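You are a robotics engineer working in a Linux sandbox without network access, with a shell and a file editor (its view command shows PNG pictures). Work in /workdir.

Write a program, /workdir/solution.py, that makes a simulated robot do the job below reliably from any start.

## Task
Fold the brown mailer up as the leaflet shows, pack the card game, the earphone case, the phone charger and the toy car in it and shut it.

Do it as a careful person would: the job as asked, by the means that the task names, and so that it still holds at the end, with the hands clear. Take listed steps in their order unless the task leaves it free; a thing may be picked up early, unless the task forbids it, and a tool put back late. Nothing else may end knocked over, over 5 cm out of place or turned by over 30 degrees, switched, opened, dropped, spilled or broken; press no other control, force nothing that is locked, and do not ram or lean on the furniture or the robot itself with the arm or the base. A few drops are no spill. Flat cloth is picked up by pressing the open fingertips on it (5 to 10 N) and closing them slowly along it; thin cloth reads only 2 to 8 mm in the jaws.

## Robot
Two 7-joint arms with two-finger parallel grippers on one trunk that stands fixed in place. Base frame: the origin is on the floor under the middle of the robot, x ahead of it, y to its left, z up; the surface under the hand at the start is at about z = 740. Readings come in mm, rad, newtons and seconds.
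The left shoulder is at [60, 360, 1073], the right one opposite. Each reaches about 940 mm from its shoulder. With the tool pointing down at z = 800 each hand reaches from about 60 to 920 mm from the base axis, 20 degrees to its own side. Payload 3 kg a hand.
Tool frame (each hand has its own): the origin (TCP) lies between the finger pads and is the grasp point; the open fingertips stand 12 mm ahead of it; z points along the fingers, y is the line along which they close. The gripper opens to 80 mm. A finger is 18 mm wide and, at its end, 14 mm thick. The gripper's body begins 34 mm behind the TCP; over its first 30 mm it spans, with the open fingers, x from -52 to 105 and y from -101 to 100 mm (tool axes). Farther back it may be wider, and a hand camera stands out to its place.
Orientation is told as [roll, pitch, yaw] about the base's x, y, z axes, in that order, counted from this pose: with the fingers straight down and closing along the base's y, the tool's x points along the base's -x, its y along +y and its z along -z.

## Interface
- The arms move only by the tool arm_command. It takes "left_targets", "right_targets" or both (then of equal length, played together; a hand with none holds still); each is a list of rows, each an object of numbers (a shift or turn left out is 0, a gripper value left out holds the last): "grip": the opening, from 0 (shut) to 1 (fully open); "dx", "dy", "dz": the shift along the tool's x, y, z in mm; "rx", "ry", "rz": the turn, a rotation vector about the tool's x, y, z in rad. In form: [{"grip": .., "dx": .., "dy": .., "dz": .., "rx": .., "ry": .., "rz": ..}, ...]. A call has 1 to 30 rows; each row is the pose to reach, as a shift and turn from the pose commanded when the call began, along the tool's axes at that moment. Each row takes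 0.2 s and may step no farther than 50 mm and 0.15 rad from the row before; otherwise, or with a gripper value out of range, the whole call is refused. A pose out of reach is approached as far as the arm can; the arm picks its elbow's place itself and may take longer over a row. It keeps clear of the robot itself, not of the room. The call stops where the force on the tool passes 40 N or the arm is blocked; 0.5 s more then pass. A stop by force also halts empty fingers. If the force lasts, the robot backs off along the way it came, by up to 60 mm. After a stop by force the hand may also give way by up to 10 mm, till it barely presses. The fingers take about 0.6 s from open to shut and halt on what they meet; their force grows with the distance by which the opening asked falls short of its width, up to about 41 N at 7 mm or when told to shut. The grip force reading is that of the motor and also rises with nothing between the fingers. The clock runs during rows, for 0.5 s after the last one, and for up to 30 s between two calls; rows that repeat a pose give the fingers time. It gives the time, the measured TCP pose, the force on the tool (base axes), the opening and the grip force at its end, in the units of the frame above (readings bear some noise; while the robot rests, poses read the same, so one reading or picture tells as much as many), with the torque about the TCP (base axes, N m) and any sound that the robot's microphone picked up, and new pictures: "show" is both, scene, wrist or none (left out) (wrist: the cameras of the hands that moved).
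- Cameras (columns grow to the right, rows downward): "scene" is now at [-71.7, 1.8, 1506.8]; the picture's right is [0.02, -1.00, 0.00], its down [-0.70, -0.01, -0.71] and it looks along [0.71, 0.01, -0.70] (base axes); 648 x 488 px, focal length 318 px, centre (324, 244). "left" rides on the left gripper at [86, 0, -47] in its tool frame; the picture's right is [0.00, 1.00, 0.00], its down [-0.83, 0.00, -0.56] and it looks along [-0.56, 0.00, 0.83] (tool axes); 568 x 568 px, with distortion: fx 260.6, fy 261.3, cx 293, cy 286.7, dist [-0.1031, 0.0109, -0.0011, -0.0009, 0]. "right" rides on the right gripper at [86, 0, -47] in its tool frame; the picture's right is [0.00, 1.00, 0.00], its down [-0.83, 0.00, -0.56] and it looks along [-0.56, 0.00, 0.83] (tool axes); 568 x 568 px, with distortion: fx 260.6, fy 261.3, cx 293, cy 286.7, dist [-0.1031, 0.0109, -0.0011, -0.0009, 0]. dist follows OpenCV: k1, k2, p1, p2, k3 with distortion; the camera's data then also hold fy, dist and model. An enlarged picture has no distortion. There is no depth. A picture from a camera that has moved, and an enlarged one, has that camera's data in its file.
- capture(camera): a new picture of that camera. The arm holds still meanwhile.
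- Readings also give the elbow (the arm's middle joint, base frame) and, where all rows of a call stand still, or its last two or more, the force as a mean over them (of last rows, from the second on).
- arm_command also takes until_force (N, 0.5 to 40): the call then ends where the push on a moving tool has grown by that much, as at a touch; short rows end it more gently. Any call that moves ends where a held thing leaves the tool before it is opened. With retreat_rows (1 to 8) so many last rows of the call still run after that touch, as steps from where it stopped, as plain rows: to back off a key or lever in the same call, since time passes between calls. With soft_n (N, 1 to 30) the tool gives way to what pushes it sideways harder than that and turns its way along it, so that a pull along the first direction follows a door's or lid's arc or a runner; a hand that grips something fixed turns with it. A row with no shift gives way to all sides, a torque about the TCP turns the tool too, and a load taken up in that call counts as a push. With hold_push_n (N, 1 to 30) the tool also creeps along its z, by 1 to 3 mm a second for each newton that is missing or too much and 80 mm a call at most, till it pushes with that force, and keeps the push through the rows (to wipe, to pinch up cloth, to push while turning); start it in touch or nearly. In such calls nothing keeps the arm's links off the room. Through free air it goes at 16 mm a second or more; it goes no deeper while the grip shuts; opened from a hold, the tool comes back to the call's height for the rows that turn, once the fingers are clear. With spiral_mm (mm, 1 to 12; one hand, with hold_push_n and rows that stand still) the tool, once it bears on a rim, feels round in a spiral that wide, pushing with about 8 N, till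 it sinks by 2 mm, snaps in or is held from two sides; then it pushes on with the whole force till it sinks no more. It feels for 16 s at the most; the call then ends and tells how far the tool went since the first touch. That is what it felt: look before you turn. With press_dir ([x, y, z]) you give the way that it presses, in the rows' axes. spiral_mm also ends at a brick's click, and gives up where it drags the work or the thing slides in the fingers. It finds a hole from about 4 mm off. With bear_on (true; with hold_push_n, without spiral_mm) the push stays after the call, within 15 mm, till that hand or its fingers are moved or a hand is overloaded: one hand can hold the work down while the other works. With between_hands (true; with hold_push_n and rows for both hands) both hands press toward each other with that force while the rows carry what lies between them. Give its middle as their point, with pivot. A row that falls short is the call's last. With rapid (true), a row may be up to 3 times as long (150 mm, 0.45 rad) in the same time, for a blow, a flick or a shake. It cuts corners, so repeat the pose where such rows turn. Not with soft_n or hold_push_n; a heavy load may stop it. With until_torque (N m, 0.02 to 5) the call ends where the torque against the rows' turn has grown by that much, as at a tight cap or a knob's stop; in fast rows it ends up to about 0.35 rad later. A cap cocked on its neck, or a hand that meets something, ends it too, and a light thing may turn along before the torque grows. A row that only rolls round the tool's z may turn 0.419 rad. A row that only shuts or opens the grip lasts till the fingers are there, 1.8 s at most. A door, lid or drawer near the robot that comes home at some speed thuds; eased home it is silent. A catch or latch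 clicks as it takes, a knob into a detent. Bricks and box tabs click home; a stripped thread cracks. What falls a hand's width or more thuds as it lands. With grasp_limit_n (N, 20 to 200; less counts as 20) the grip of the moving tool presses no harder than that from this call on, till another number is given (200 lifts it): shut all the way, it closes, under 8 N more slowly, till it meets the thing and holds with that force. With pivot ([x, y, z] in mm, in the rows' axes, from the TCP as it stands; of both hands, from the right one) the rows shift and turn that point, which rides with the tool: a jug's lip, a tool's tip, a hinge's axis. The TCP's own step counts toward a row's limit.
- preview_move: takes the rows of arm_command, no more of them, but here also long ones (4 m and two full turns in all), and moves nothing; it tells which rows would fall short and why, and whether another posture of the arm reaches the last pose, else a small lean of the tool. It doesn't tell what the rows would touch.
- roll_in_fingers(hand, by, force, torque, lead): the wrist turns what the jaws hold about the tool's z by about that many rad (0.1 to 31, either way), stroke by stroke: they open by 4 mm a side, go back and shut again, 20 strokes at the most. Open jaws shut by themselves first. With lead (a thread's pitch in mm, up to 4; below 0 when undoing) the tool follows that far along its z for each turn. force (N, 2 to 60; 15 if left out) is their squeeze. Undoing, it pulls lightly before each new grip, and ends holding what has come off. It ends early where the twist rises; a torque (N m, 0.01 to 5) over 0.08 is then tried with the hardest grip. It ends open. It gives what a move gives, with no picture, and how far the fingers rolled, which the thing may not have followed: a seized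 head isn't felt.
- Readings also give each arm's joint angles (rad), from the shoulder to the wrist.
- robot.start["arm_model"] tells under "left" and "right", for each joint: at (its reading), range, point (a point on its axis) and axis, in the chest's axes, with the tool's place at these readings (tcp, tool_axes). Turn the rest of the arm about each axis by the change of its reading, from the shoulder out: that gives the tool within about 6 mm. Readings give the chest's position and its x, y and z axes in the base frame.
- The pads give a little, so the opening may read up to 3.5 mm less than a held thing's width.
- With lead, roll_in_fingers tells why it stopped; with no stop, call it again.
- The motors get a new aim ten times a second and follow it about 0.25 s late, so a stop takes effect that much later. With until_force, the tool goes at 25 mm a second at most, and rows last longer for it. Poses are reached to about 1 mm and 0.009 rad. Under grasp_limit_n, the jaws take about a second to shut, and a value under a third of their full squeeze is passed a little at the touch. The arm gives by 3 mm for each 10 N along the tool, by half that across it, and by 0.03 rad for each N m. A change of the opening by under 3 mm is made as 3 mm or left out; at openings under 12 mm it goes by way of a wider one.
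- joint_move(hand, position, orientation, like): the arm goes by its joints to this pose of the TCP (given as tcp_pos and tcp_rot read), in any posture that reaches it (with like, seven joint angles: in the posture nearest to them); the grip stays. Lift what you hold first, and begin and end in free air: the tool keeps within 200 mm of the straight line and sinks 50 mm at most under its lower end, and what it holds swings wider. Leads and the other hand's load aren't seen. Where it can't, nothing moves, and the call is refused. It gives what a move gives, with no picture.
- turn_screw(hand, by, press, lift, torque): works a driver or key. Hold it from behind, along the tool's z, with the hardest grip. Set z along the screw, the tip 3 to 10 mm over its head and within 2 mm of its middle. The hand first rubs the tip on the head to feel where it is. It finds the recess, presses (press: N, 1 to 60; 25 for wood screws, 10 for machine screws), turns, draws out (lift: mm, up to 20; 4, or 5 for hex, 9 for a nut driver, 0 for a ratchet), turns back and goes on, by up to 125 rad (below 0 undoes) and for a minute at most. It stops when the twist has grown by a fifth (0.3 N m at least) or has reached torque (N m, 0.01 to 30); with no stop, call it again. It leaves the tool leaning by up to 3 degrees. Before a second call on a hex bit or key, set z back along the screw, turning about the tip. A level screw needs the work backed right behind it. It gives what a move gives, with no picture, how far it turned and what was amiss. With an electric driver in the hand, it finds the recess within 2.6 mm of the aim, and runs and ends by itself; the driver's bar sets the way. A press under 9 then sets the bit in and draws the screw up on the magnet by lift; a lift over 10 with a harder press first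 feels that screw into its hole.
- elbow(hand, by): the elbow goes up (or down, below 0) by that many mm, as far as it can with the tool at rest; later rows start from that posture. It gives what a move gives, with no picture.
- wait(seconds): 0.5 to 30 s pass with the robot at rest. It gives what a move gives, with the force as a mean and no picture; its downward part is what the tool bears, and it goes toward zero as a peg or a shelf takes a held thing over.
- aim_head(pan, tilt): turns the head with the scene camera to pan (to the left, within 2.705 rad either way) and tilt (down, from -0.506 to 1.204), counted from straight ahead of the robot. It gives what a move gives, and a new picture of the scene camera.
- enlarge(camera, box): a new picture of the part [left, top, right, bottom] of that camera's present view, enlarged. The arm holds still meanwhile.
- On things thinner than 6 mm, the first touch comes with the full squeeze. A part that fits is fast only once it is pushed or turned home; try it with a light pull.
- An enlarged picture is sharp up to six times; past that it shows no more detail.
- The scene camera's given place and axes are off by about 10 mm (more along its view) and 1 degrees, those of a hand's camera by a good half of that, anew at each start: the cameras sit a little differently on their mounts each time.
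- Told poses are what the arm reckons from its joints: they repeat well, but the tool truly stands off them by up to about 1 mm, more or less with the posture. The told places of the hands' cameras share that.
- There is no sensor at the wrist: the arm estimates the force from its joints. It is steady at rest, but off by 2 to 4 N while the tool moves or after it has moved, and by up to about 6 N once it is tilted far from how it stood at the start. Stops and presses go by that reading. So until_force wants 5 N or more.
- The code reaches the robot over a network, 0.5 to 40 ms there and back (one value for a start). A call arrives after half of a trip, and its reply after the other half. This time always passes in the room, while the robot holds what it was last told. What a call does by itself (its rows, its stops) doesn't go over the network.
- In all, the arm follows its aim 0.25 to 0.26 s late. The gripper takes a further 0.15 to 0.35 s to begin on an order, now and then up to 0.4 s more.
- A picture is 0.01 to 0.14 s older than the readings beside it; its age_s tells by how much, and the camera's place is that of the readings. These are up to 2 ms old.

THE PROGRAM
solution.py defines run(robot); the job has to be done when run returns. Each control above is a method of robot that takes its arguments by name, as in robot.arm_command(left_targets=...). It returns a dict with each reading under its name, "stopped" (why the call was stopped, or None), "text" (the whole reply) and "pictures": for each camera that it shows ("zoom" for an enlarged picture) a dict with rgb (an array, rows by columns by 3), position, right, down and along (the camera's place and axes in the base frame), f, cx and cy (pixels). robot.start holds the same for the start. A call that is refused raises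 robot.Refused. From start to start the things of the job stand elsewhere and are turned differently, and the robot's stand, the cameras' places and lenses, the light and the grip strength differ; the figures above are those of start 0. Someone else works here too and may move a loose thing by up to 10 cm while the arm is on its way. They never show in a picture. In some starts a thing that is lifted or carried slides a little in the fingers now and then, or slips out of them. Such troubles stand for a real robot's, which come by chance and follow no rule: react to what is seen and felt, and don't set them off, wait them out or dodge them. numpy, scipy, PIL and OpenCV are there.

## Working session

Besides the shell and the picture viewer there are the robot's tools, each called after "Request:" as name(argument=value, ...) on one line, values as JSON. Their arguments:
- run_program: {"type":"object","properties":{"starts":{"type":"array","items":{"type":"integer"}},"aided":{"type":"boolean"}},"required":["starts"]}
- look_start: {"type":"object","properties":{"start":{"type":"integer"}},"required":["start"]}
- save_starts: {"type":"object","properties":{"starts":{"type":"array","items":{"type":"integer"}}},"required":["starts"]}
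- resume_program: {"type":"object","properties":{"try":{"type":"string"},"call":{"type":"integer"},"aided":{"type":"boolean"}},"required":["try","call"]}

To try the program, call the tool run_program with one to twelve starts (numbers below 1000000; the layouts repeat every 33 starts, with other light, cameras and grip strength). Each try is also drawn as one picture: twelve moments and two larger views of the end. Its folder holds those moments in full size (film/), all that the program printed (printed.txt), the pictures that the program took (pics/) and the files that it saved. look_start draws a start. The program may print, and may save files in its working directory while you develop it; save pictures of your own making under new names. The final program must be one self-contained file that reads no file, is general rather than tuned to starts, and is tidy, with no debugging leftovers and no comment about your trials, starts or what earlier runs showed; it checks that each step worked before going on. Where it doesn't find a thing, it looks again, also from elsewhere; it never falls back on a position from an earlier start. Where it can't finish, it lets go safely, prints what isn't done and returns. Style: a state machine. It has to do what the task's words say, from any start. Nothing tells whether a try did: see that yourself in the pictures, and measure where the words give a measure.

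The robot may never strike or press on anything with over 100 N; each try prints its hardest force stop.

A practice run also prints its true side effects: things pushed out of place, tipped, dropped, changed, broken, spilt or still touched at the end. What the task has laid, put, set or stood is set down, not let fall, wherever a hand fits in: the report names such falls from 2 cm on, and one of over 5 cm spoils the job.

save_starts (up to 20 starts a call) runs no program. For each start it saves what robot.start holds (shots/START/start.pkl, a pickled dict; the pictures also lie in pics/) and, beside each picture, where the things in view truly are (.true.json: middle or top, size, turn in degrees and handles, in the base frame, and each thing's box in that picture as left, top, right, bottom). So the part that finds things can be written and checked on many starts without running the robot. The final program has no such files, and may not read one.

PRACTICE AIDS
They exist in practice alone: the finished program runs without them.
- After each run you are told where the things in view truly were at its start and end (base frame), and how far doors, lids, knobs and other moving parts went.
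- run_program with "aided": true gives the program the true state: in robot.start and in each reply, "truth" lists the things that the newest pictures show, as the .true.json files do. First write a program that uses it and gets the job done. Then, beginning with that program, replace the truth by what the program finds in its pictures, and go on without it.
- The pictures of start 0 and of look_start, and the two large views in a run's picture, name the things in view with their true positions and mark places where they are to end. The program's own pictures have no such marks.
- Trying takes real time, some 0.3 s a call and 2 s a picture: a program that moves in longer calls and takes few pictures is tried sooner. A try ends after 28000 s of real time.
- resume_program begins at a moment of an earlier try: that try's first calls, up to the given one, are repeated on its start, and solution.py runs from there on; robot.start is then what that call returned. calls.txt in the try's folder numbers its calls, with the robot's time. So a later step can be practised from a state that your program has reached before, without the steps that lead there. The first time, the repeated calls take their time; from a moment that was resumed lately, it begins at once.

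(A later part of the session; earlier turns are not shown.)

View /workdir/pics/m.png

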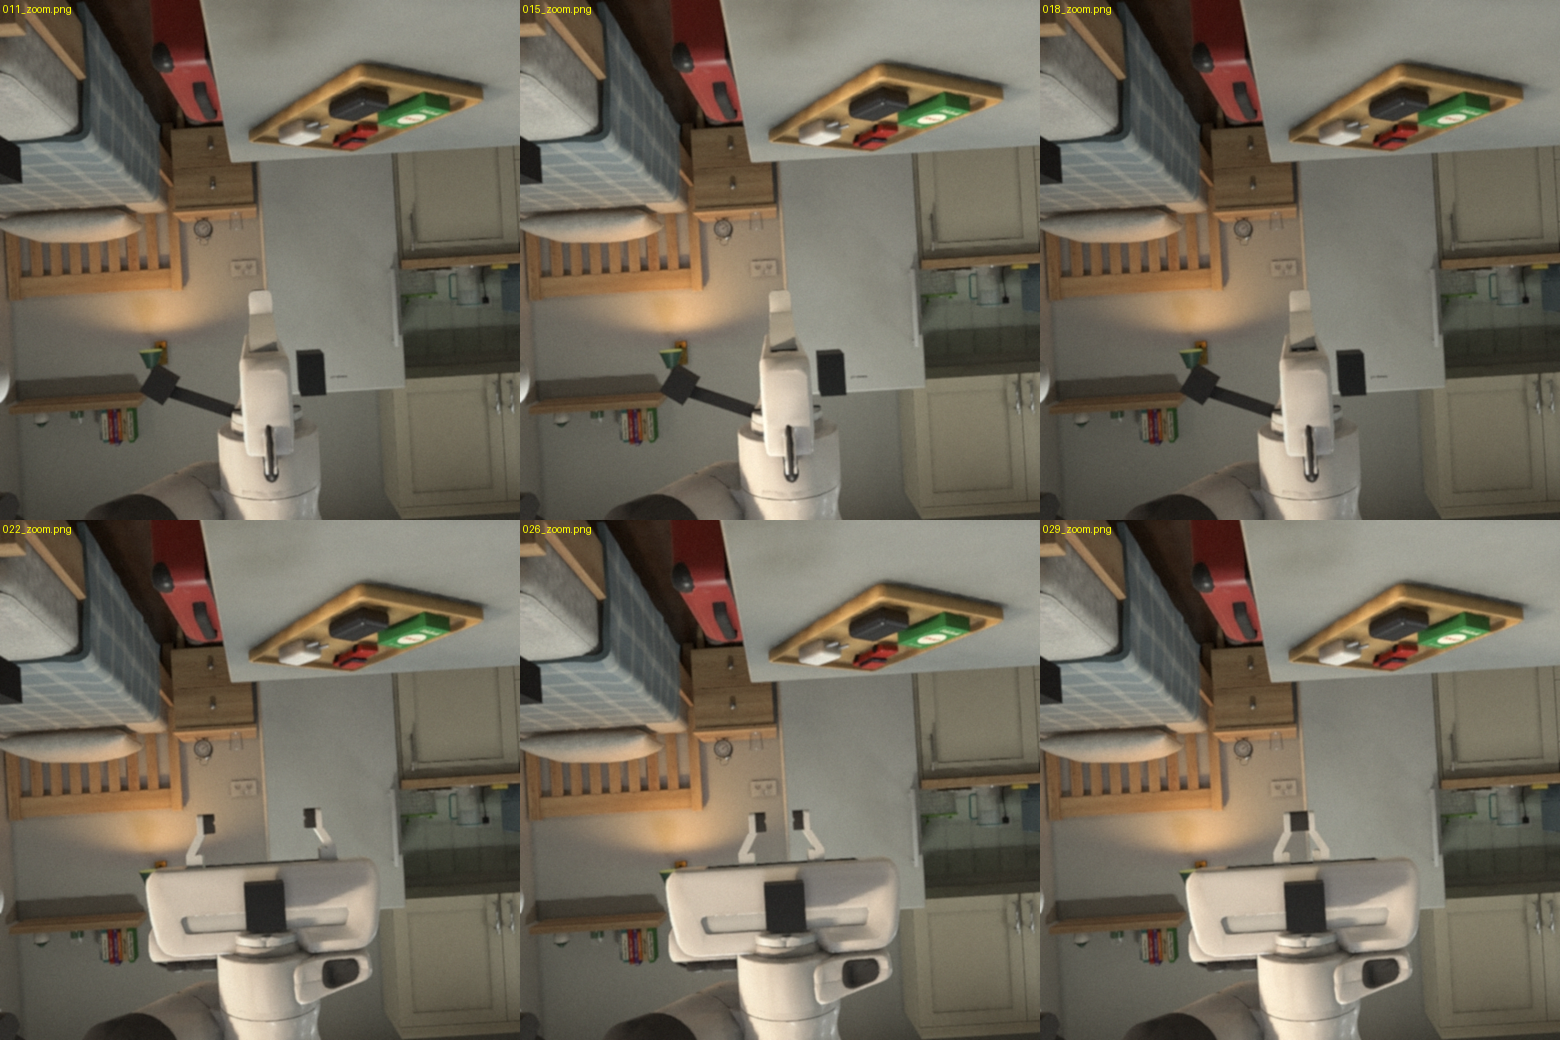

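```bash
cd /workdir && cat > rect.py <<'EOF'
import json,numpy as np,cv2
def load(f):
    c=json.load(open(f.replace('.png','.json')))
    for k in ('position','right','down','along'): c[k]=np.array(c[k],float)
    c['rgb']=cv2.imread(f)[:,:,::-1].copy()
    return c
def project(c,P):
    d=np.asarray(P,float)-c['position']; z=d@c['along']; x=d@c['right']/z; y=d@c['down']/z
    if c.get('dist') is not None:
        k1,k2,p1,p2,k3=c['dist']; r2=x*x+y*y; k=1+k1*r2+k2*r2*r2+k3*r2**3
        x,y=x*k+2*p1*x*y+p2*(r2+2*x*x), y*k+p1*(r2+2*y*y)+2*p2*x*y
    return np.stack([c['cx']+c['f']*x,c['cy']+c.get('fy',c['f'])*y],-1)
def rect(c,o,yaw,xr,yr,s,z):
    xs=np.arange(xr[0],xr[1],1/s); ys=np.arange(yr[1],yr[0],-1/s)
    X,Y=np.meshgrid(xs,ys); a=np.radians(yaw)
    P=np.stack([o[0]+X*np.cos(a)-Y*np.sin(a),o[1]+X*np.sin(a)+Y*np.cos(a),np.full_like(X,z)],-1)
    uv=(project(c,P)-0.5).astype(np.float32)
    return cv2.remap(c['rgb'],uv[...,0],uv[...,1],cv2.INTER_CUBIC)
if __name__=='__main__':
    out=None
    for n in (2,3,4,5,6):
        c=load(f'runs/003_start0/pics/00{n}_zoom.png')
        im=rect(c,(711,263),32,(-240,240),(-140,300),3,742)
        if out is None: out=im
        else:
            m=cv2.erode((im.sum(2)>0).astype(np.uint8),np.ones((9,9)))>0; out[m]=im[m]
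    for x in range(-240,240,20):
        cv2.line(out,((x+240)*3,0),((x+240)*3,10),(255,255,0)); cv2.putText(out,str(x),((x+240)*3-10,22),0,.35,(255,255,0))
    for y in range(-140,300,20):
        cv2.line(out,(0,(300-y)*3),(10,(300-y)*3),(255,255,0)); cv2.putText(out,str(y),(12,(300-y)*3+4),0,.35,(255,255,0))
    cv2.imwrite('pics/m.png',out[:,:,::-1])
EOF
python3 rect.py
```

```text
(no output)
```

View /workdir/pics/m.png

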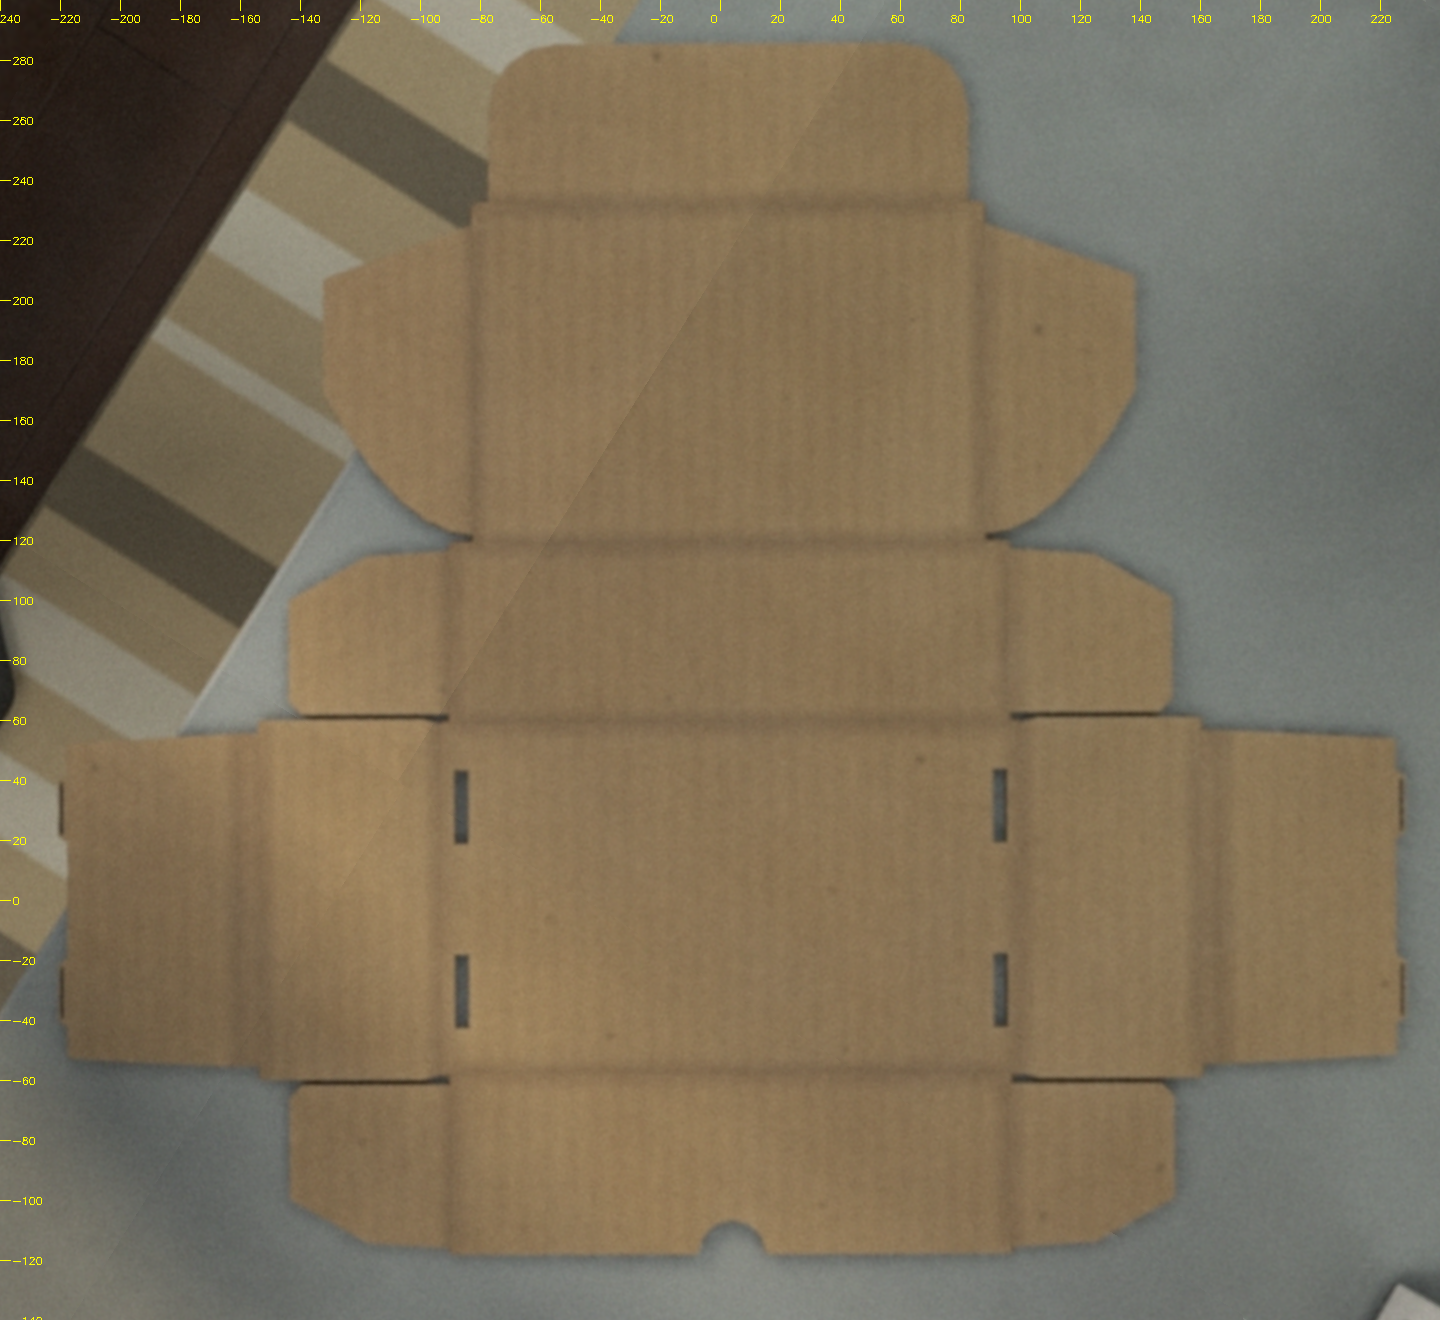

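```bash
cd /workdir && python3 -c "import mujoco" ; python3 -c "import matplotlib; print('mpl')"; mkdir -p exp && cat > lib.py <<'EOF'
import numpy as np, cv2
from scipy.spatial.transform import Rotation as Rot
np.set_printoptions(precision=1,suppress=True,linewidth=200)
R0=np.diag([-1.,1,-1])
D=np.pi/180
def rpy2R(r): return Rot.from_euler('xyz',r).as_matrix()@R0
def R2rpy(R): return Rot.from_matrix(R@R0).as_euler('xyz')
def rv(v): return Rot.from_rotvec(v).as_matrix()
def Rz(a): return rv([0,0,a*D])
def Rx(a): return rv([a*D,0,0])
def Ry(a): return rv([0,a*D,0])
def V(*a): return np.array(a,float)
def logR(R): return Rot.from_matrix(R).as_rotvec()
HANDS=('left','right')
SH={'left outer wall':'Lo','left wall top':'Lt','left inner wall':'Li','right outer wall':'Ro','right wall top':'Rt','right inner wall':'Ri',
 'front wall':'F','back wall':'B','lid':'lid','tuck flap':'tuck','left front ear':'LFe','right front ear':'RFe','left back ear':'LBe','right back ear':'RBe','left lid wing':'Lw','right lid wing':'Rw'}
class Bot:
    def __init__(s,robot):
        s.r=robot; s.last=robot.start; s.p={}; s.R={}; s.g={}
        for h in HANDS: s.sync(h); s.g[h]=None
        s.o=V(0,0,740); s.M=np.eye(3); s.ang={}; s.n=0
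    def sync(s,h):
        s.p[h]=np.array(s.last[h+'_tcp_pos'],float); s.R[h]=rpy2R(s.last[h+'_tcp_rot'])
    def frame(s,x,y,yaw): s.o=V(x,y,740); s.M=Rz(yaw)
    def W(s,tip,R,off=(0,0,12)):
        """pose of tcp in base, for tool point off at tip (mailer frame)"""
        Rw=s.M@R
        return s.o+s.M@np.array(tip,float)-Rw@np.array(off,float),Rw
    def tip(s,h,off=(0,0,12)):
        p=np.array(s.last[h+'_tcp_pos']); R=rpy2R(s.last[h+'_tcp_rot'])
        return s.M.T@(p+R@np.array(off,float)-s.o)
    def F(s,h): return s.M.T@np.array(s.last[h+'_wrist_force'])
    def dense(s,h,way,step,turn):
        out=[]; p,R=s.p[h],s.R[h]; cnt=[]
        for w in way:
            d=np.linalg.norm(w[0]-p); a=np.linalg.norm(logR(R.T@w[1]))
            cnt.append(int(max(np.ceil(d/step-1e-6),np.ceil(a/turn-1e-6),1))); p,R=w[0],w[1]
        return cnt
    def run(s,ways,step=40,turn=.13,say=True,tag='',**kw):
        cn=[s.dense(h,w,step,turn) for h,w in ways.items()]
        cnt=np.max(cn,0); seq={}
        for h,way in ways.items():
            p,R=s.p[h],s.R[h]; seq[h]=[]
            for w,n in zip(way,cnt):
                r=logR(R.T@w[1])
                for i in range(1,n+1):
                    seq[h].append((p+(w[0]-p)*i/n,R@rv(r*i/n),w[2] if len(w)>2 else None))
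                p,R=w[0],w[1]
        N=int(sum(cnt)); k=0
        while k<N:
            m=min(30,N-k)
            for h in ways:
                for j in range(m):
                    if np.linalg.norm(logR(s.R[h].T@seq[h][k+j][1]))>2.9: m=j; break
            args={}
            for h in ways:
                rows=[]
                for p,R,g in seq[h][k:k+m]:
                    row=dict(zip(('dx','dy','dz','rx','ry','rz'),map(float,np.r_[s.R[h].T@(p-s.p[h]),logR(s.R[h].T@R)])))
                    if g is not None: row['grip']=float(np.clip(g/80,0,1)); s.g[h]=g
                    rows.append(row)
                args[h+'_targets']=rows
            s.last=r=s.r.arm_command(**args,**kw); k+=m
            bad=r['stopped'] is not None
            for h in ways:
                s.p[h],s.R[h]=seq[h][k-1][:2]
                e=np.linalg.norm(np.array(r[h+'_tcp_pos'])-s.p[h]); ea=np.linalg.norm(logR(s.R[h].T@rpy2R(r[h+'_tcp_rot'])))
                if bad or e>12 or ea>.08 or 'hold_push_n' in kw or 'soft_n' in kw:
                    if not bad and 'hold_push_n' not in kw and 'soft_n' not in kw: print('   OFF',h,round(e,1),round(ea,3))
                    s.sync(h)
            extra=[l for l in r['text'].split('\n') if not l.startswith(('left_','right_','time:','chest ','head '))]
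            if extra: print('   TXT',extra)
            if bad: break
        if say: print(tag,'t=%.0f'%r['time'],*[f"{h[0]} tip{s.tip(h)} F{s.F(h)} g{r[h+'_finger_gap']}" for h in ways])
        return r
    def go(s,h,*way,**kw): return s.run({h:way},**kw)
    def to(s,h,tip,R,g=None,off=(0,0,12),**kw): return s.run({h:[s.W(tip,R,off)+(g,)]},**kw)
    def wait(s,t): s.last=s.r.wait(seconds=t)
    def truth(s,r,say=True,tag=''):
        a={}; pose=None
        for t in r.get('truth',[]):
            n=t['name']
            if n=='brown mailer': pose=t
            if n[13:] in SH: a[SH[n[13:]]]=t['now']
        s.ang.update(a); s.things={t['name']:t for t in r.get('truth',[])}
        if pose: s.pose=pose
        if say: print('  TRUTH',tag,(pose['centre'],pose['yaw'],pose['tilt']) if pose else None,' '.join(f'{k}={a[k]:.0f}' for k in SH.values() if k in a))
        return a
    def look(s,tag='',size=200,reframe=False,cam='scene',at=(0,40,40)):
        if cam=='scene':
            if not hasattr(s,'sc'): s.sc=s.r.capture(camera='scene')['pictures']['scene']
            c=s.sc; d=s.o+s.M@np.array(at,float)-c['position']; z=d@c['along']
            u=c['cx']+c['f']*(d@c['right'])/z; v=c['cy']+c['f']*(d@c['down'])/z
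            r=s.r.enlarge(camera='scene',box=[int(u-size/2),int(v-size*.375),int(u+size/2),int(v+size*.375)])
        else: r=s.r.capture(camera=cam)
        s.truth(r,tag=tag)
        if reframe: s.frame(s.pose['centre'][0],s.pose['centre'][1],s.pose['yaw'])
        return r
def T(yaw=0,lx=0,ly=0):
    """tool orientation in the mailer frame: yaw 0 = camera toward -x, closing along y; lean: body leans toward +x by lx, +y by ly (deg)"""
    return rv([-ly*D,lx*D,0])@Rz(yaw)@R0
EOF
cat > mk.sh <<'EOF'
#!/bin/bash
cat /workdir/lib.py /workdir/exp/$1.py > /workdir/solution.py; python3 -m py_compile /workdir/solution.py; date
EOF
chmod +x mk.sh
cat > exp/e1.py <<'EOF'
def run(robot):
    b=Bot(robot); b.truth(robot.start); b.frame(*b.pose['centre'][:2],b.pose['yaw'])
    # right hand holds the right outer wall, fingers spread along y
    Rr=T(180,25,0)
    b.run({'right':[b.W((125,20,120),Rr)+(60,)],'left':[b.W((-60,-160,200),T(90))+(0,)]})
    b.to('right',(125,20,12),Rr)
    b.to('right',(125,20,-5),Rr,until_force=15,step=3)
    b.wait(.5); print(b.F('right'),b.tip('right'))
    Rl=T(90)
    b.to('left',(-45,-135,20),Rl)
    b.to('left',(-45,-135,-5),Rl,until_force=6,step=2)
    b.wait(.5); print(b.F('left'),b.tip('left'))
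    z=b.tip('left')[2]
    b.to('left',(-45,-135,0.3),Rl)
    b.to('left',(-45,-110,0.3),Rl,until_force=6,step=2)
    b.wait(.5); print(b.F('left'),b.tip('left'))
    y0=b.tip('left')[1]
    b.look('touch')
    for a in (5,10,20,30,45):
        b.to('left',(-45,y0+58*(1-np.cos(a*D))+.5,0.3+58*np.sin(a*D)),Rl,step=3)
        b.look(a)
EOF
./mk.sh e1
```

```text
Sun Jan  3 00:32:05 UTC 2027Traceback (most recent call last):
  File "<string>", line 1, in <module>
    import matplotlib; print('mpl')
    ^^^^^^^^^^^^^^^^^
ModuleNotFoundError: No module named 'matplotlib'
```

Request:
run_program(starts=[1], aided=true)

```text
start 1: the program ran to its end; ended at 22 s after 22 calls; force stops 0; side effects: parcel right side is still touched; picture: runs/004_start1/film.png
truly, at the start (base frame, mm): brown mailer middle [601.0, 210.0, 741.0], turned -100.0 degrees; card game middle [588.0, -143.0, 753.0], turned 113.0 degrees; brown mailer inside top [605.0, 210.0, 743.0], turned -100.0 degrees; earphone case middle [627.0, -212.0, 755.0], turned -156.0 degrees; phone charger middle [714.0, -170.0, 755.0], turned -162.0 degrees; toy car middle [678.0, -95.0, 754.0], turned -146.0 degrees; lost property tray middle [653.0, -154.0, 748.0], turned 118.0 degrees; brown mailer front wall middle [517.0, 225.0, 741.0], turned to 0.0 degrees (shut 90.0, open 0.0); brown mailer right front ear middle [498.0, 112.0, 741.0], turned to -0.0 degrees (shut 90.0, open 0.0); brown mailer right outer wall middle [579.0, 90.0, 741.0], turned to -0.0 degrees (shut 90.0, open 0.0); brown mailer right wall top middle [573.0, 58.0, 741.0], turned to 0.0 degrees (shut 90.0, open 0.0); brown mailer left front ear middle [538.0, 338.0, 741.0], turned to -0.0 degrees (shut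 90.0, open 0.0); brown mailer back wall middle [685.0, 195.0, 741.0], turned to -0.0 degrees (shut 90.0, open 0.0); brown mailer right inner wall middle [568.0, 26.0, 741.0], turned to 0.0 degrees (shut 90.0, open 0.0); brown mailer left outer wall middle [622.0, 331.0, 741.0], turned to -0.0 degrees (shut 90.0, open 0.0); brown mailer right back ear middle [663.0, 82.0, 741.0], turned to 0.0 degrees (shut 90.0, open 0.0)
truly, at the end (base frame, mm): brown mailer middle [602.0, 211.0, 742.0], turned -100.0 degrees; card game middle [588.0, -143.0, 753.0], turned 113.0 degrees; brown mailer inside top [606.0, 210.0, 743.0], turned -100.0 degrees; earphone case middle [627.0, -212.0, 755.0], turned -156.0 degrees; phone charger middle [714.0, -170.0, 755.0], turned -162.0 degrees; toy car middle [678.0, -95.0, 754.0], turned -146.0 degrees; brown mailer right outer wall middle [581.0, 90.0, 741.0], turned to -0.0 degrees (shut 90.0, open 0.0); brown mailer right wall top middle [575.0, 59.0, 742.0], turned to 0.2 degrees (shut 90.0, open 0.0); brown mailer right inner wall middle [569.0, 27.0, 742.0], turned to -0.0 degrees (shut 90.0, open 0.0); brown mailer right back ear middle [665.0, 83.0, 742.0], turned to 0.0 degrees (shut 90.0, open 0.0); brown mailer front wall middle [518.0, 226.0, 742.0], turned to 0.0 degrees (shut 90.0, open 0.0); brown mailer left front ear middle [539.0, 339.0, 742.0], turned to 0.0 degrees (shut 90.0, open 0.0); brown mailer right front ear middle [499.0, 113.0, 742.0], turned to 0.0 degrees (shut 90.0, open 0.0); brown mailer left outer wall middle [623.0, 332.0, 742.0], turned to 0.0 degrees (shut 90.0, open 0.0); brown mailer back wall middle [686.0, 196.0, 742.0], turned to -0.0 degrees (shut 90.0, open 0.0); brown mailer right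 lid wing middle [752.0, 80.0, 742.0], turned to 0.0 degrees (shut 90.0, open 0.0)
truly, parts that move: brown mailer front wall turns from 90 (shut) to 0 (open) degrees: 0 at the start, 0 to 0 on the way, 0 at the end; brown mailer right front ear turns from 90 (shut) to 0 (open) degrees: -0 at the start, -0 to -0 on the way, 0 at the end; brown mailer right outer wall turns from 90 (shut) to 0 (open) degrees: -0 at the start, -0 to -0 on the way, -0 at the end; brown mailer right wall top turns from 90 (shut) to 0 (open) degrees: 0 at the start, 0 to 0.2 on the way, 0.2 at the end; brown mailer left front ear turns from 90 (shut) to 0 (open) degrees: -0 at the start, -0 to -0 on the way, 0 at the end; brown mailer back wall turns from 90 (shut) to 0 (open) degrees: -0 at the start, -0 to -0 on the way, -0 at the end; brown mailer right inner wall turns from 90 (shut) to 0 (open) degrees: 0 at the start, 0 to 0 on the way, -0 at the end; brown mailer left outer wall turns from 90 (shut) to 0 (open) degrees: -0 at the start, -0 to -0 on the way, 0 at the end
turn about the tool's z of: [3.665, -3.491]", "stopped in row 6 (right hand): the force on the tool changed by as much as was asked; the commanded pose now lies on the row's line, as far along as the tool got"]
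 t=6 r tip[125.1  20.7   7.2] F[-0.1  0.4  3.7] g59.9
[-0.4  0.4  3.3] [125.1  20.6   7.2]
   TXT ["left joints allow a turn about the tool's z of: [4.538, -2.967]"]
 t=8 l tip[ -44.7 -135.4   20.1] F[-2.4 -1.2  1.8] g0.0
   TXT ["left joints allow a turn about the tool's z of: [4.538, -2.967]", "stopped in row 13 (left hand): the force on the tool changed by as much as was asked; the commanded pose now lies on the row's line, as far along as the tool got"]
 t=12 l tip[ -44.8 -136.1    0.4] F[-1.5  0.2 -0.2] g0.0
[-1.3  0.6 -0.1] [ -44.8 -136.1    0.4]
   TXT ["left joints allow a turn about the tool's z of: [4.538, -2.967]"]
 t=13 l tip[ -44.9 -134.6    0.6] F[-0.8 -0.1 -0.1] g0.0
   TXT ["left joints allow a turn about the tool's z of: [4.538, -2.967]", "stopped in row 5 (left hand): the force on the tool changed by as much as was asked; the commanded pose now lies on the row's line, as far along as the tool got"]
 t=15 l tip[ -44.6 -128.1    0.3] F[-0.9 -1.5  1.6] g0.0
[-0.8 -1.6  1.7] [ -44.7 -128.     0.2]
  TRUTH touch ([602.0, 211.0, 742.0], -100.0, 0) Lo=0 Ro=-0 Rt=0 Ri=-0 F=0 B=-0 LFe=0 RFe=0 RBe=0 Rw=0
   TXT ["left joints allow a turn about the tool's z of: [4.538, -2.967]"]
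 t=17 l tip[ -45.7 -127.     5.4] F[-0.8 -0.6 -1.8] g0.0
  TRUTH 5 ([602.0, 211.0, 742.0], -100.0, 0) Lo=0 Ro=-0 Rt=0 Ri=-0 F=0 B=-0 LFe=0 RFe=0 RBe=0 Rw=0
   TXT ["left joints allow a turn about the tool's z of: [4.538, -2.967]"]
 t=18 l tip[ -45.2 -126.5   10.4] F[-2.1 -0.4  1.5] g0.0
  TRUTH 10 ([602.0, 211.0, 742.0], -100.0, 0) Lo=0 Ro=-0 Rt=0 Ri=-0 F=0 B=-0 LFe=0 RFe=0 RBe=0 Rw=0
   TXT ["left joints allow a turn about the tool's z of: [4.538, -2.967]"]
 t=19 l tip[ -45.7 -124.4   20.4] F[-1.8 -0.6 -0.3] g0.0
  TRUTH 20 ([602.0, 211.0, 742.0], -100.0, 0) Lo=0 Ro=-0 Rt=0 Ri=-0 F=0 B=-0 LFe=0 RFe=0 RBe=0 Rw=0
   TXT ["left joints allow a turn about the tool's z of: [4.538, -2.793]"]
 t=21 l tip[ -45.7 -120.    29.3] F[-2.3 -1.3  0.5] g0.0
  TRUTH 30 ([602.0, 211.0, 742.0], -100.0, 0) Lo=0 Ro=-0 Rt=0 Ri=-0 F=0 B=-0 LFe=0 RFe=0 RBe=0 Rw=0
   TXT ["left joints allow a turn about the tool's z of: [4.538, -2.793]"]
 t=22 l tip[ -45.6 -109.9   41.7] F[-1.5 -1.5 -0.2] g0.0
  TRUTH 45 ([602.0, 211.0, 742.0], -100.0, 0) Lo=0 Ro=-0 Rt=0 Ri=-0 F=0 B=-0 LFe=0 RFe=0 RBe=0 Rw=0
```

```bash
cd /workdir; cat $(ls -d runs/* | tail -1)/printed.txt
```

```text
  TRUTH  ([601.0, 210.0, 741.0], -100.0, 0) Lo=-0 Ro=-0 Rt=0 Ri=0 F=0 B=-0 LFe=-0 RFe=-0 RBe=0
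   TXT ["left joints allow a turn about the tool's z of: [4.363, -2.793]", "right joints allow a turn about the tool's z of: [3.491, -3.491]"]
 t=3 r tip[124.7  20.  119.9] F[2.3 1.  1.9] g60.1 l tip[ -60.  -160.5  200.7] F[-1.4  0.5  1.2] g0.0
   TXT ["right joints allow a turn about the tool's z of: [3.665, -3.491]"]
 t=4 r tip[124.8  20.1  12.6] F[ 0.3 -0.6  1. ] g60.1
   TXT ["right joints allow a turn about the tool's z of: [3.665, -3.491]", "stopped in row 6 (right hand): the force on the tool changed by as much as was asked; the commanded pose now lies on the row's line, as far along as the tool got"]
 t=6 r tip[125.1  20.7   7.2] F[-0.1  0.4  3.7] g59.9
[-0.4  0.4  3.3] [125.1  20.6   7.2]
   TXT ["left joints allow a turn about the tool's z of: [4.538, -2.967]"]
 t=8 l tip[ -44.7 -135.4   20.1] F[-2.4 -1.2  1.8] g0.0
   TXT ["left joints allow a turn about the tool's z of: [4.538, -2.967]", "stopped in row 13 (left hand): the force on the tool changed by as much as was asked; the commanded pose now lies on the row's line, as far along as the tool got"]
 t=12 l tip[ -44.8 -136.1    0.4] F[-1.5  0.2 -0.2] g0.0
[-1.3  0.6 -0.1] [ -44.8 -136.1    0.4]
   TXT ["left joints allow a turn about the tool's z of: [4.538, -2.967]"]
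 t=13 l tip[ -44.9 -134.6    0.6] F[-0.8 -0.1 -0.1] g0.0
   TXT ["left joints allow a turn about the tool's z of: [4.538, -2.967]", "stopped in row 5 (left hand): the force on the tool changed by as much as was asked; the commanded pose now lies on the row's line, as far along as the tool got"]
 t=15 l tip[ -44.6 -128.1    0.3] F[-0.9 -1.5  1.6] g0.0
[-0.8 -1.6  1.7] [ -44.7 -128.     0.2]
  TRUTH touch ([602.0, 211.0, 742.0], -100.0, 0) Lo=0 Ro=-0 Rt=0 Ri=-0 F=0 B=-0 LFe=0 RFe=0 RBe=0 Rw=0
   TXT ["left joints allow a turn about the tool's z of: [4.538, -2.967]"]
 t=17 l tip[ -45.7 -127.     5.4] F[-0.8 -0.6 -1.8] g0.0
  TRUTH 5 ([602.0, 211.0, 742.0], -100.0, 0) Lo=0 Ro=-0 Rt=0 Ri=-0 F=0 B=-0 LFe=0 RFe=0 RBe=0 Rw=0
   TXT ["left joints allow a turn about the tool's z of: [4.538, -2.967]"]
 t=18 l tip[ -45.2 -126.5   10.4] F[-2.1 -0.4  1.5] g0.0
  TRUTH 10 ([602.0, 211.0, 742.0], -100.0, 0) Lo=0 Ro=-0 Rt=0 Ri=-0 F=0 B=-0 LFe=0 RFe=0 RBe=0 Rw=0
   TXT ["left joints allow a turn about the tool's z of: [4.538, -2.967]"]
 t=19 l tip[ -45.7 -124.4   20.4] F[-1.8 -0.6 -0.3] g0.0
  TRUTH 20 ([602.0, 211.0, 742.0], -100.0, 0) Lo=0 Ro=-0 Rt=0 Ri=-0 F=0 B=-0 LFe=0 RFe=0 RBe=0 Rw=0
   TXT ["left joints allow a turn about the tool's z of: [4.538, -2.793]"]
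 t=21 l tip[ -45.7 -120.    29.3] F[-2.3 -1.3  0.5] g0.0
  TRUTH 30 ([602.0, 211.0, 742.0], -100.0, 0) Lo=0 Ro=-0 Rt=0 Ri=-0 F=0 B=-0 LFe=0 RFe=0 RBe=0 Rw=0
   TXT ["left joints allow a turn about the tool's z of: [4.538, -2.793]"]
 t=22 l tip[ -45.6 -109.9   41.7] F[-1.5 -1.5 -0.2] g0.0
  TRUTH 45 ([602.0, 211.0, 742.0], -100.0, 0) Lo=0 Ro=-0 Rt=0 Ri=-0 F=0 B=-0 LFe=0 RFe=0 RBe=0 Rw=0
```

```bash
cd /workdir && python3 - <<'EOF'
s=open('lib.py').read()
s=s.replace("""if not l.startswith(('left_','right_','time:','chest ','head '))]""","""if not l.startswith(('left_','right_','time:','chest ','head ','left joints allow','right joints allow'))]
            extra=[l.replace('the commanded pose now lies on the row\\'s line, as far along as the tool got','').replace('the force on the tool changed by as much as was asked','touch')[:200] for l in extra]""")
open('lib.py','w').write(s)
EOF
cat > exp/e2.py <<'EOF'
def run(robot):
    b=Bot(robot); b.truth(robot.start,say=False); b.frame(*b.pose['centre'][:2],b.pose['yaw'])
    Rr=T(180,25,0)
    b.run({'right':[b.W((125,20,120),Rr)+(60,)],'left':[b.W((-60,-160,200),T(90))+(0,)]},say=False)
    b.to('right',(125,20,12),Rr,say=False)
    b.to('right',(125,20,1),Rr,step=3)
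    Rl=T(90)
    b.to('left',(-45,-135,20),Rl,say=False)
    b.to('left',(-45,-135,0.3),Rl,step=4,say=False)
    b.to('left',(-45,-126.5,0.3),Rl,step=2)
    y0=-126.5
    for a in (3,7,12,20,30,45):
        b.to('left',(-45,y0+58*(1-np.cos(a*D)),0.3+58*np.sin(a*D)),Rl,step=2)
        b.look(a)
EOF
./mk.sh e2
```

```text
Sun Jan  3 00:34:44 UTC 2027
```

Request:
run_program(starts=[1], aided=true)

```text
start 1: the program ran to its end; ended at 19 s after 19 calls; force stops 0; side effects: parcel right back ear is still touched; parcel right side is still touched; picture: runs/005_start1/film.png
truly, at the start (base frame, mm): brown mailer middle [601.0, 210.0, 741.0], turned -100.0 degrees; card game middle [588.0, -143.0, 753.0], turned 113.0 degrees; brown mailer inside top [605.0, 210.0, 743.0], turned -100.0 degrees; earphone case middle [627.0, -212.0, 755.0], turned -156.0 degrees; phone charger middle [714.0, -170.0, 755.0], turned -162.0 degrees; toy car middle [678.0, -95.0, 754.0], turned -146.0 degrees; lost property tray middle [653.0, -154.0, 748.0], turned 118.0 degrees; brown mailer front wall middle [517.0, 225.0, 741.0], turned to 0.0 degrees (shut 90.0, open 0.0); brown mailer right front ear middle [498.0, 112.0, 741.0], turned to -0.0 degrees (shut 90.0, open 0.0); brown mailer right outer wall middle [579.0, 90.0, 741.0], turned to -0.0 degrees (shut 90.0, open 0.0); brown mailer right wall top middle [573.0, 58.0, 741.0], turned to 0.0 degrees (shut 90.0, open 0.0); brown mailer left front ear middle [538.0, 338.0, 741.0], turned to -0.0 degrees (shut 90.0, open 0.0); brown mailer back wall middle [685.0, 195.0, 741.0], turned to -0.0 degrees (shut 90.0, open 0.0); brown mailer right inner wall middle [568.0, 26.0, 741.0], turned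 to 0.0 degrees (shut 90.0, open 0.0); brown mailer left outer wall middle [622.0, 331.0, 741.0], turned to -0.0 degrees (shut 90.0, open 0.0); brown mailer right back ear middle [663.0, 82.0, 741.0], turned to 0.0 degrees (shut 90.0, open 0.0)
truly, at the end (base frame, mm): brown mailer middle [601.0, 210.0, 741.0], turned -100.0 degrees; card game middle [588.0, -143.0, 753.0], turned 113.0 degrees; brown mailer inside top [605.0, 210.0, 743.0], turned -100.0 degrees; earphone case middle [627.0, -212.0, 755.0], turned -156.0 degrees; phone charger middle [714.0, -170.0, 755.0], turned -162.0 degrees; toy car middle [678.0, -95.0, 754.0], turned -146.0 degrees; brown mailer right outer wall middle [579.0, 90.0, 741.0], turned to -0.0 degrees (shut 90.0, open 0.0); brown mailer right wall top middle [574.0, 58.0, 741.0], turned to 0.1 degrees (shut 90.0, open 0.0); brown mailer right inner wall middle [568.0, 26.0, 742.0], turned to -0.0 degrees (shut 90.0, open 0.0); brown mailer right back ear middle [664.0, 82.0, 741.0], turned to -0.0 degrees (shut 90.0, open 0.0); brown mailer front wall middle [517.0, 225.0, 742.0], turned to 0.0 degrees (shut 90.0, open 0.0); brown mailer left front ear middle [538.0, 338.0, 742.0], turned to -0.0 degrees (shut 90.0, open 0.0); brown mailer right front ear middle [498.0, 112.0, 742.0], turned to 0.0 degrees (shut 90.0, open 0.0); brown mailer left outer wall middle [623.0, 331.0, 741.0], turned to -0.0 degrees (shut 90.0, open 0.0); brown mailer back wall middle [685.0, 195.0, 742.0], turned to 0.0 degrees (shut 90.0, open 0.0); brown mailer right lid wing middle [751.0, 79.0, 742.0], turned to 0.0 degrees (shut 90.0, open 0.0)
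truly, parts that move: brown mailer front wall turns from 90 (shut) to 0 (open) degrees: 0 at the start, 0 to 0 on the way, 0 at the end; brown mailer right front ear turns from 90 (shut) to 0 (open) degrees: -0 at the start, -0 to -0 on the way, 0 at the end; brown mailer right outer wall turns from 90 (shut) to 0 (open) degrees: -0 at the start, -0 to -0 on the way, -0 at the end; brown mailer right wall top turns from 90 (shut) to 0 (open) degrees: 0 at the start, 0 to 0.1 on the way, 0.1 at the end; brown mailer left front ear turns from 90 (shut) to 0 (open) degrees: -0 at the start, -0 to -0 on the way, -0 at the end; brown mailer back wall turns from 90 (shut) to 0 (open) degrees: -0 at the start, -0 to -0 on the way, 0 at the end; brown mailer right inner wall turns from 90 (shut) to 0 (open) degrees: 0 at the start, 0 to 0 on the way, -0 at the end; brown mailer left outer wall turns from 90 (shut) to 0 (open) degrees: -0 at the start, -0 to -0 on the way, -0 at the end
 t=5 r tip[124.2  20.8   6.9] F[ 3.  -3.9 13.4] g60.1
 t=10 l tip[ -44.8 -126.3    0.5] F[-1.5 -2.   3.2] g0.0
 t=11 l tip[ -44.7 -126.8    3.1] F[-2.  -0.9 -1.1] g0.0
  TRUTH 3 ([601.0, 210.0, 741.0], -100.0, 0) Lo=0 Ro=-0 Rt=0 Ri=-0 F=0 B=0 LFe=-0 RFe=0 RBe=-0 Rw=0
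 t=12 l tip[ -44.9 -125.5    7.4] F[-1.5  1.4 -0.4] g0.0
  TRUTH 7 ([601.0, 210.0, 741.0], -100.0, 0) Lo=0 Ro=-0 Rt=0 Ri=-0 F=0 B=0 LFe=-0 RFe=0 RBe=-0 Rw=0
 t=13 l tip[ -45.  -124.9   12.3] F[-2.7 -1.8 -0.2] g0.0
  TRUTH 12 ([601.0, 210.0, 741.0], -100.0, 0) Lo=0 Ro=-0 Rt=0 Ri=-0 F=0 B=0 LFe=-0 RFe=0 RBe=-0 Rw=0
 t=15 l tip[ -45.3 -123.4   20.4] F[-0.4 -2.3  1.3] g0.0
  TRUTH 20 ([601.0, 210.0, 741.0], -100.0, 0) Lo=-0 Ro=-0 Rt=0 Ri=-0 F=0 B=0 LFe=-0 RFe=0 RBe=-0 Rw=0
 t=16 l tip[ -44.7 -118.9   29.6] F[-2.3 -0.2  0.8] g0.0
  TRUTH 30 ([601.0, 210.0, 741.0], -100.0, 0) Lo=-0 Ro=-0 Rt=0 Ri=-0 F=0 B=0 LFe=-0 RFe=0 RBe=-0 Rw=0
 t=19 l tip[ -45.3 -109.7   41.6] F[-2.1 -2.2 -1.1] g0.0
  TRUTH 45 ([601.0, 210.0, 741.0], -100.0, 0) Lo=-0 Ro=-0 Rt=0 Ri=-0 F=0 B=0 LFe=-0 RFe=0 RBe=-0 Rw=0
```

```bash
cd /workdir; cat $(ls -d runs/* | tail -1)/calls.txt | cut -c1-150 | head -5
```

```text
1 3.0 s arm_command
2 4.1 s arm_command
3 5.4 s arm_command
4 6.9 s arm_command
5 8.4 s arm_command
```

```bash
cd /workdir && cat runs/005_start1/calls.txt | tr '\n' ';'; cat > exp/e3.py <<'EOF'
import time
def run(robot):
    t0=time.time()
    b=Bot(robot); b.frame(601,210,-100)
    for name,Rl,g,off,ys in (('outer',T(90),0,(0,0,12),(-126,-125,-124,-123,-122)),('side',T(180),0,(0,0,12),(-124,-123,-122,-121,-120)),('pad',T(90,0,-6),80,(0,-40,12),(-115,-114,-113,-112))):
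        b.to('left',(-45,-135,20),Rl,g,off=off,say=False)
        b.to('left',(-45,ys[0]-3,3),Rl,off=off,say=False)
        b.to('left',(-45,ys[0]-3,0.3),Rl,off=off,step=4,say=False)
        for y in ys:
            b.to('left',(-45,y,0.3),Rl,off=off,step=2,say=False)
            print(name,y,b.tip('left',off),b.F('left'))
            if b.F('left')[1]<-9: break
        b.go('left',*[b.W((-45,y+58*(1-np.cos(a*D)),0.3+58*np.sin(a*D)),Rl,off) for a in range(2,14,2)],step=2)
        print('T',time.time()-t0)
        b.look(name)
        print('T',time.time()-t0)
        b.to('left',(-45,-135,20),Rl,off=off,say=False)
EOF
./mk.sh e3
```

```text
1 3.0 s arm_command;2 4.1 s arm_command;3 5.4 s arm_command;4 6.9 s arm_command;5 8.4 s arm_command;6 9.9 s arm_command;7 10.9 s arm_command;8 10.9 s capture;9 10.9 s enlarge;10 12.1 s arm_command;11 12.1 s enlarge;12 13.2 s arm_command;13 13.2 s enlarge;14 14.7 s arm_command;15 14.8 s enlarge;16 16.5 s arm_command;17 16.5 s enlarge;18 18.6 s arm_command;19 18.6 s enlarge;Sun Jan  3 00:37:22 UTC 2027
```

Request:
resume_program(try="runs/005_start1", call=4, aided=true)

```text
start 1: the program ran to its end; ended at 40 s after 33 calls; force stops 0; side effects: parcel right back ear is still touched; parcel right side is still touched; picture: runs/006_start1/film.png
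truly, at the start (base frame, mm): brown mailer middle [601.0, 210.0, 741.0], turned -100.0 degrees; card game middle [588.0, -143.0, 753.0], turned 113.0 degrees; brown mailer inside top [605.0, 210.0, 743.0], turned -100.0 degrees; earphone case middle [627.0, -212.0, 755.0], turned -156.0 degrees; phone charger middle [714.0, -170.0, 755.0], turned -162.0 degrees; toy car middle [678.0, -95.0, 754.0], turned -146.0 degrees; lost property tray middle [653.0, -154.0, 748.0], turned 118.0 degrees; brown mailer front wall middle [517.0, 225.0, 741.0], turned to 0.0 degrees (shut 90.0, open 0.0); brown mailer right front ear middle [498.0, 112.0, 741.0], turned to -0.0 degrees (shut 90.0, open 0.0); brown mailer right outer wall middle [579.0, 90.0, 741.0], turned to -0.0 degrees (shut 90.0, open 0.0); brown mailer right wall top middle [573.0, 58.0, 741.0], turned to 0.0 degrees (shut 90.0, open 0.0); brown mailer left front ear middle [538.0, 338.0, 741.0], turned to -0.0 degrees (shut 90.0, open 0.0); brown mailer back wall middle [685.0, 195.0, 741.0], turned to -0.0 degrees (shut 90.0, open 0.0); brown mailer right inner wall middle [568.0, 26.0, 741.0], turned to 0.0 degrees (shut 90.0, open 0.0); brown mailer left outer wall middle [622.0, 331.0, 741.0], turned to -0.0 degrees (shut 90.0, open 0.0); brown mailer right back ear middle [663.0, 82.0, 741.0], turned to 0.0 degrees (shut 90.0, open 0.0)
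truly, at the end (base frame, mm): brown mailer middle [609.0, 209.0, 741.0], turned -103.0 degrees; card game middle [588.0, -143.0, 753.0], turned 113.0 degrees; brown mailer inside top [613.0, 208.0, 743.0], turned -103.0 degrees; earphone case middle [627.0, -212.0, 755.0], turned -156.0 degrees; phone charger middle [714.0, -170.0, 755.0], turned -162.0 degrees; toy car middle [678.0, -95.0, 754.0], turned -146.0 degrees; brown mailer right outer wall middle [582.0, 89.0, 741.0], turned to -0.0 degrees (shut 90.0, open 0.0); brown mailer right wall top middle [575.0, 58.0, 741.0], turned to 0.1 degrees (shut 90.0, open 0.0); brown mailer right inner wall middle [568.0, 27.0, 742.0], turned to -0.0 degrees (shut 90.0, open 0.0); brown mailer right back ear middle [666.0, 78.0, 741.0], turned to -0.0 degrees (shut 90.0, open 0.0); brown mailer left front ear middle [553.0, 339.0, 742.0], turned to -0.0 degrees (shut 90.0, open 0.0); brown mailer front wall middle [526.0, 228.0, 742.0], turned to 0.5 degrees (shut 90.0, open 0.0); brown mailer right front ear middle [502.0, 115.0, 742.0], turned to 1.1 degrees (shut 90.0, open 0.0); brown mailer back wall middle [693.0, 189.0, 741.0], turned to -0.0 degrees (shut 90.0, open 0.0); brown mailer right lid wing middle [752.0, 70.0, 742.0], turned to 1.2 degrees (shut 90.0, open 0.0); brown mailer left outer wall middle [637.0, 328.0, 742.0], turned to 0.0 degrees (shut 90.0, open 0.0)
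truly, parts that move: brown mailer front wall turns from 90 (shut) to 0 (open) degrees: 0 at the start, 0 to 3.6 on the way, 0.5 at the end; brown mailer right front ear turns from 90 (shut) to 0 (open) degrees: -0 at the start, -0 to 3 on the way, 1.1 at the end; brown mailer right outer wall turns from 90 (shut) to 0 (open) degrees: -0 at the start, -0 to 3.5 on the way, -0 at the end; brown mailer right wall top turns from 90 (shut) to 0 (open) degrees: 0 at the start, 0 to 0.1 on the way, 0.1 at the end; brown mailer left front ear turns from 90 (shut) to 0 (open) degrees: -0 at the start, -0 to -0 on the way, -0 at the end; brown mailer back wall turns from 90 (shut) to 0 (open) degrees: -0 at the start, -0 to 0.2 on the way, -0 at the end; brown mailer right inner wall turns from 90 (shut) to 0 (open) degrees: 0 at the start, 0 to 0 on the way, -0 at the end; brown mailer left outer wall turns from 90 (shut) to 0 (open) degrees: -0 at the start, -0 to -0 on the way, 0 at the end
outer -126 [ -45.  -125.9    0.3] [-0.5 -0.5  3.5]
outer -125 [ -45.2 -125.1    0.6] [-0.4 -1.   0.8]
outer -124 [ -45.5 -123.8    0.4] [-1.4 -0.9  2.2]
outer -123 [ -45.7 -123.3    0.5] [-1.2 -1.5  1.2]
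outer -122 [ -45.1 -122.8    0.7] [-2.1 -2.2  0.1]
 t=16 l tip[ -45.3 -120.2   12.6] F[-2.5 -2.6  0.5] g0.0
T 33.33477997779846
  TRUTH outer ([602.0, 210.0, 741.0], -101.0, 0) Lo=0 Ro=-0 Rt=0 Ri=-0 F=1 B=0 LFe=-0 RFe=1 RBe=-0 Rw=0
T 35.257291316986084
side -124 [ -45.3 -125.2    0.5] [-1.1 -3.9  1.3]
side -123 [ -45.7 -123.8    0.5] [-2.6 -6.   4.6]
side -122 [ -45.8 -123.3    0.5] [-4.  -5.6  2. ]
side -121 [ -46.2 -122.4    0.5] [-4.1 -4.6 -0.4]
side -120 [ -46.4 -121.3    0.5] [-4.1 -5.9  1.3]
 t=28 l tip[ -46.3 -119.7   11.4] F[-4.6 -5.6 -1.7] g0.0
T 80.11806273460388
  TRUTH side ([607.0, 209.0, 747.0], -102.0, 3) Lo=0 Ro=4 Rt=0 Ri=-0 F=4 B=0 LFe=-0 RFe=3 RBe=3 Rw=2
T 81.1083767414093
pad -115 [ -45.3 -115.6    1.4] [-1.9 -6.6  8.5]
pad -114 [ -45.4 -114.     1.4] [-3.1 -4.4  4.8]
pad -113 [ -44.4 -113.8    1.4] [-2.4 -4.7  5.4]
pad -112 [ -44.7 -112.9    1.4] [-0.6 -5.4  4. ]
 t=39 l tip[ -84.9 -110.2   12.5] F[-0.4 -1.7 -1.1] g79.8
T 123.05283808708191
  TRUTH pad ([609.0, 209.0, 741.0], -103.0, 0) Lo=0 Lt=-0 Ro=-0 Rt=0 Ri=-0 F=0 B=-0 LFe=-0 RFe=1 RBe=-0
T 123.9916524887085
```

```bash
cd /workdir && python3 -c "
import mujoco; print(mujoco.__version__)
import importlib.metadata as m
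print(sorted((d.metadata['Name'],d.version) for d in m.distributions()))"; python3 --version; lscpu | grep -E "Model name|MHz|^CPU"
```

```text
3.10.0
[('PyOpenGL', '3.1.10'), ('absl-py', '2.2.2'), ('etils', '1.12.0'), ('fsspec', '2024.12.0'), ('glfw', '2.10.0'), ('importlib_resources', '6.4.4'), ('mujoco', '3.10.0'), ('numpy', '2.3.5'), ('opencv-python-headless', '4.12.0.88'), ('pillow', '12.3.0'), ('scipy', '1.16.1'), ('typing_extensions', '4.15.0'), ('zipp', '3.21.0')]
Python 3.13.15bash: lscpu: command not found
```

```bash
cd /workdir && cat > exp/e4.py <<'EOF'
def run(robot):
    b=Bot(robot); b.truth(robot.start,say=False); b.frame(*b.pose['centre'][:2],b.pose['yaw'])
    Rr=T(-90); Rl=T(90)
    b.run({'left':[b.W((-70,-128,30),Rl)+(0,)]},say=False)
    Rr=T(180,0,0)
    Rr=T(270)
    b.run({'right':[b.W((45,35,100),Rr)+(50,),b.W((45,35,12),Rr)]},say=False)
    b.run({'right':[b.W((45,35,-4),Rr)],'left':[b.W((-70,-128,.3),Rl)]},step=6)
    print(b.last['right_joint angles'])
    x=-70
    b.to('left',(x,-121.5,0.3),Rl,step=3)
    y0=-121.5
    arc=lambda a:b.W((x,y0+58*(1-np.cos(a*D)),0.3+58*np.sin(a*D)),Rl)
    b.go('left',*[arc(a) for a in (3,6,10,15,20)])
    a=b.look('20')
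    if a['F']<10: return
    b.go('left',*[arc(a) for a in (25,30,35,40,45)])
    b.look('45')
    b.to('left',(x,-128,35),Rl,step=8,say=False); b.look('rel')
    b.wait(2); b.look('rel')
    b.to('left',(x,-128,14),Rl,say=False)
    # finger face y for wall angle with the tip at z
    for ang in (70,90,110,135):
        z=30
        y=-56.5-58*np.cos(ang*D)-10.5 if ang<=90 else -56.5+(z-1.5)*np.tan((ang-90)*D)-1.5/np.cos((ang-90)*D)-9
        b.go('left',b.W((x,-105,z),Rl),b.W((x,y,z),Rl),step=10); b.look(ang)
        b.go('left',b.W((x,-110,z),Rl),b.W((x,-128,z),Rl),step=15); b.look('rel')
    b.wait(3); b.look('rel')
EOF
./mk.sh e4
```

```text
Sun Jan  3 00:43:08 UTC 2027
```

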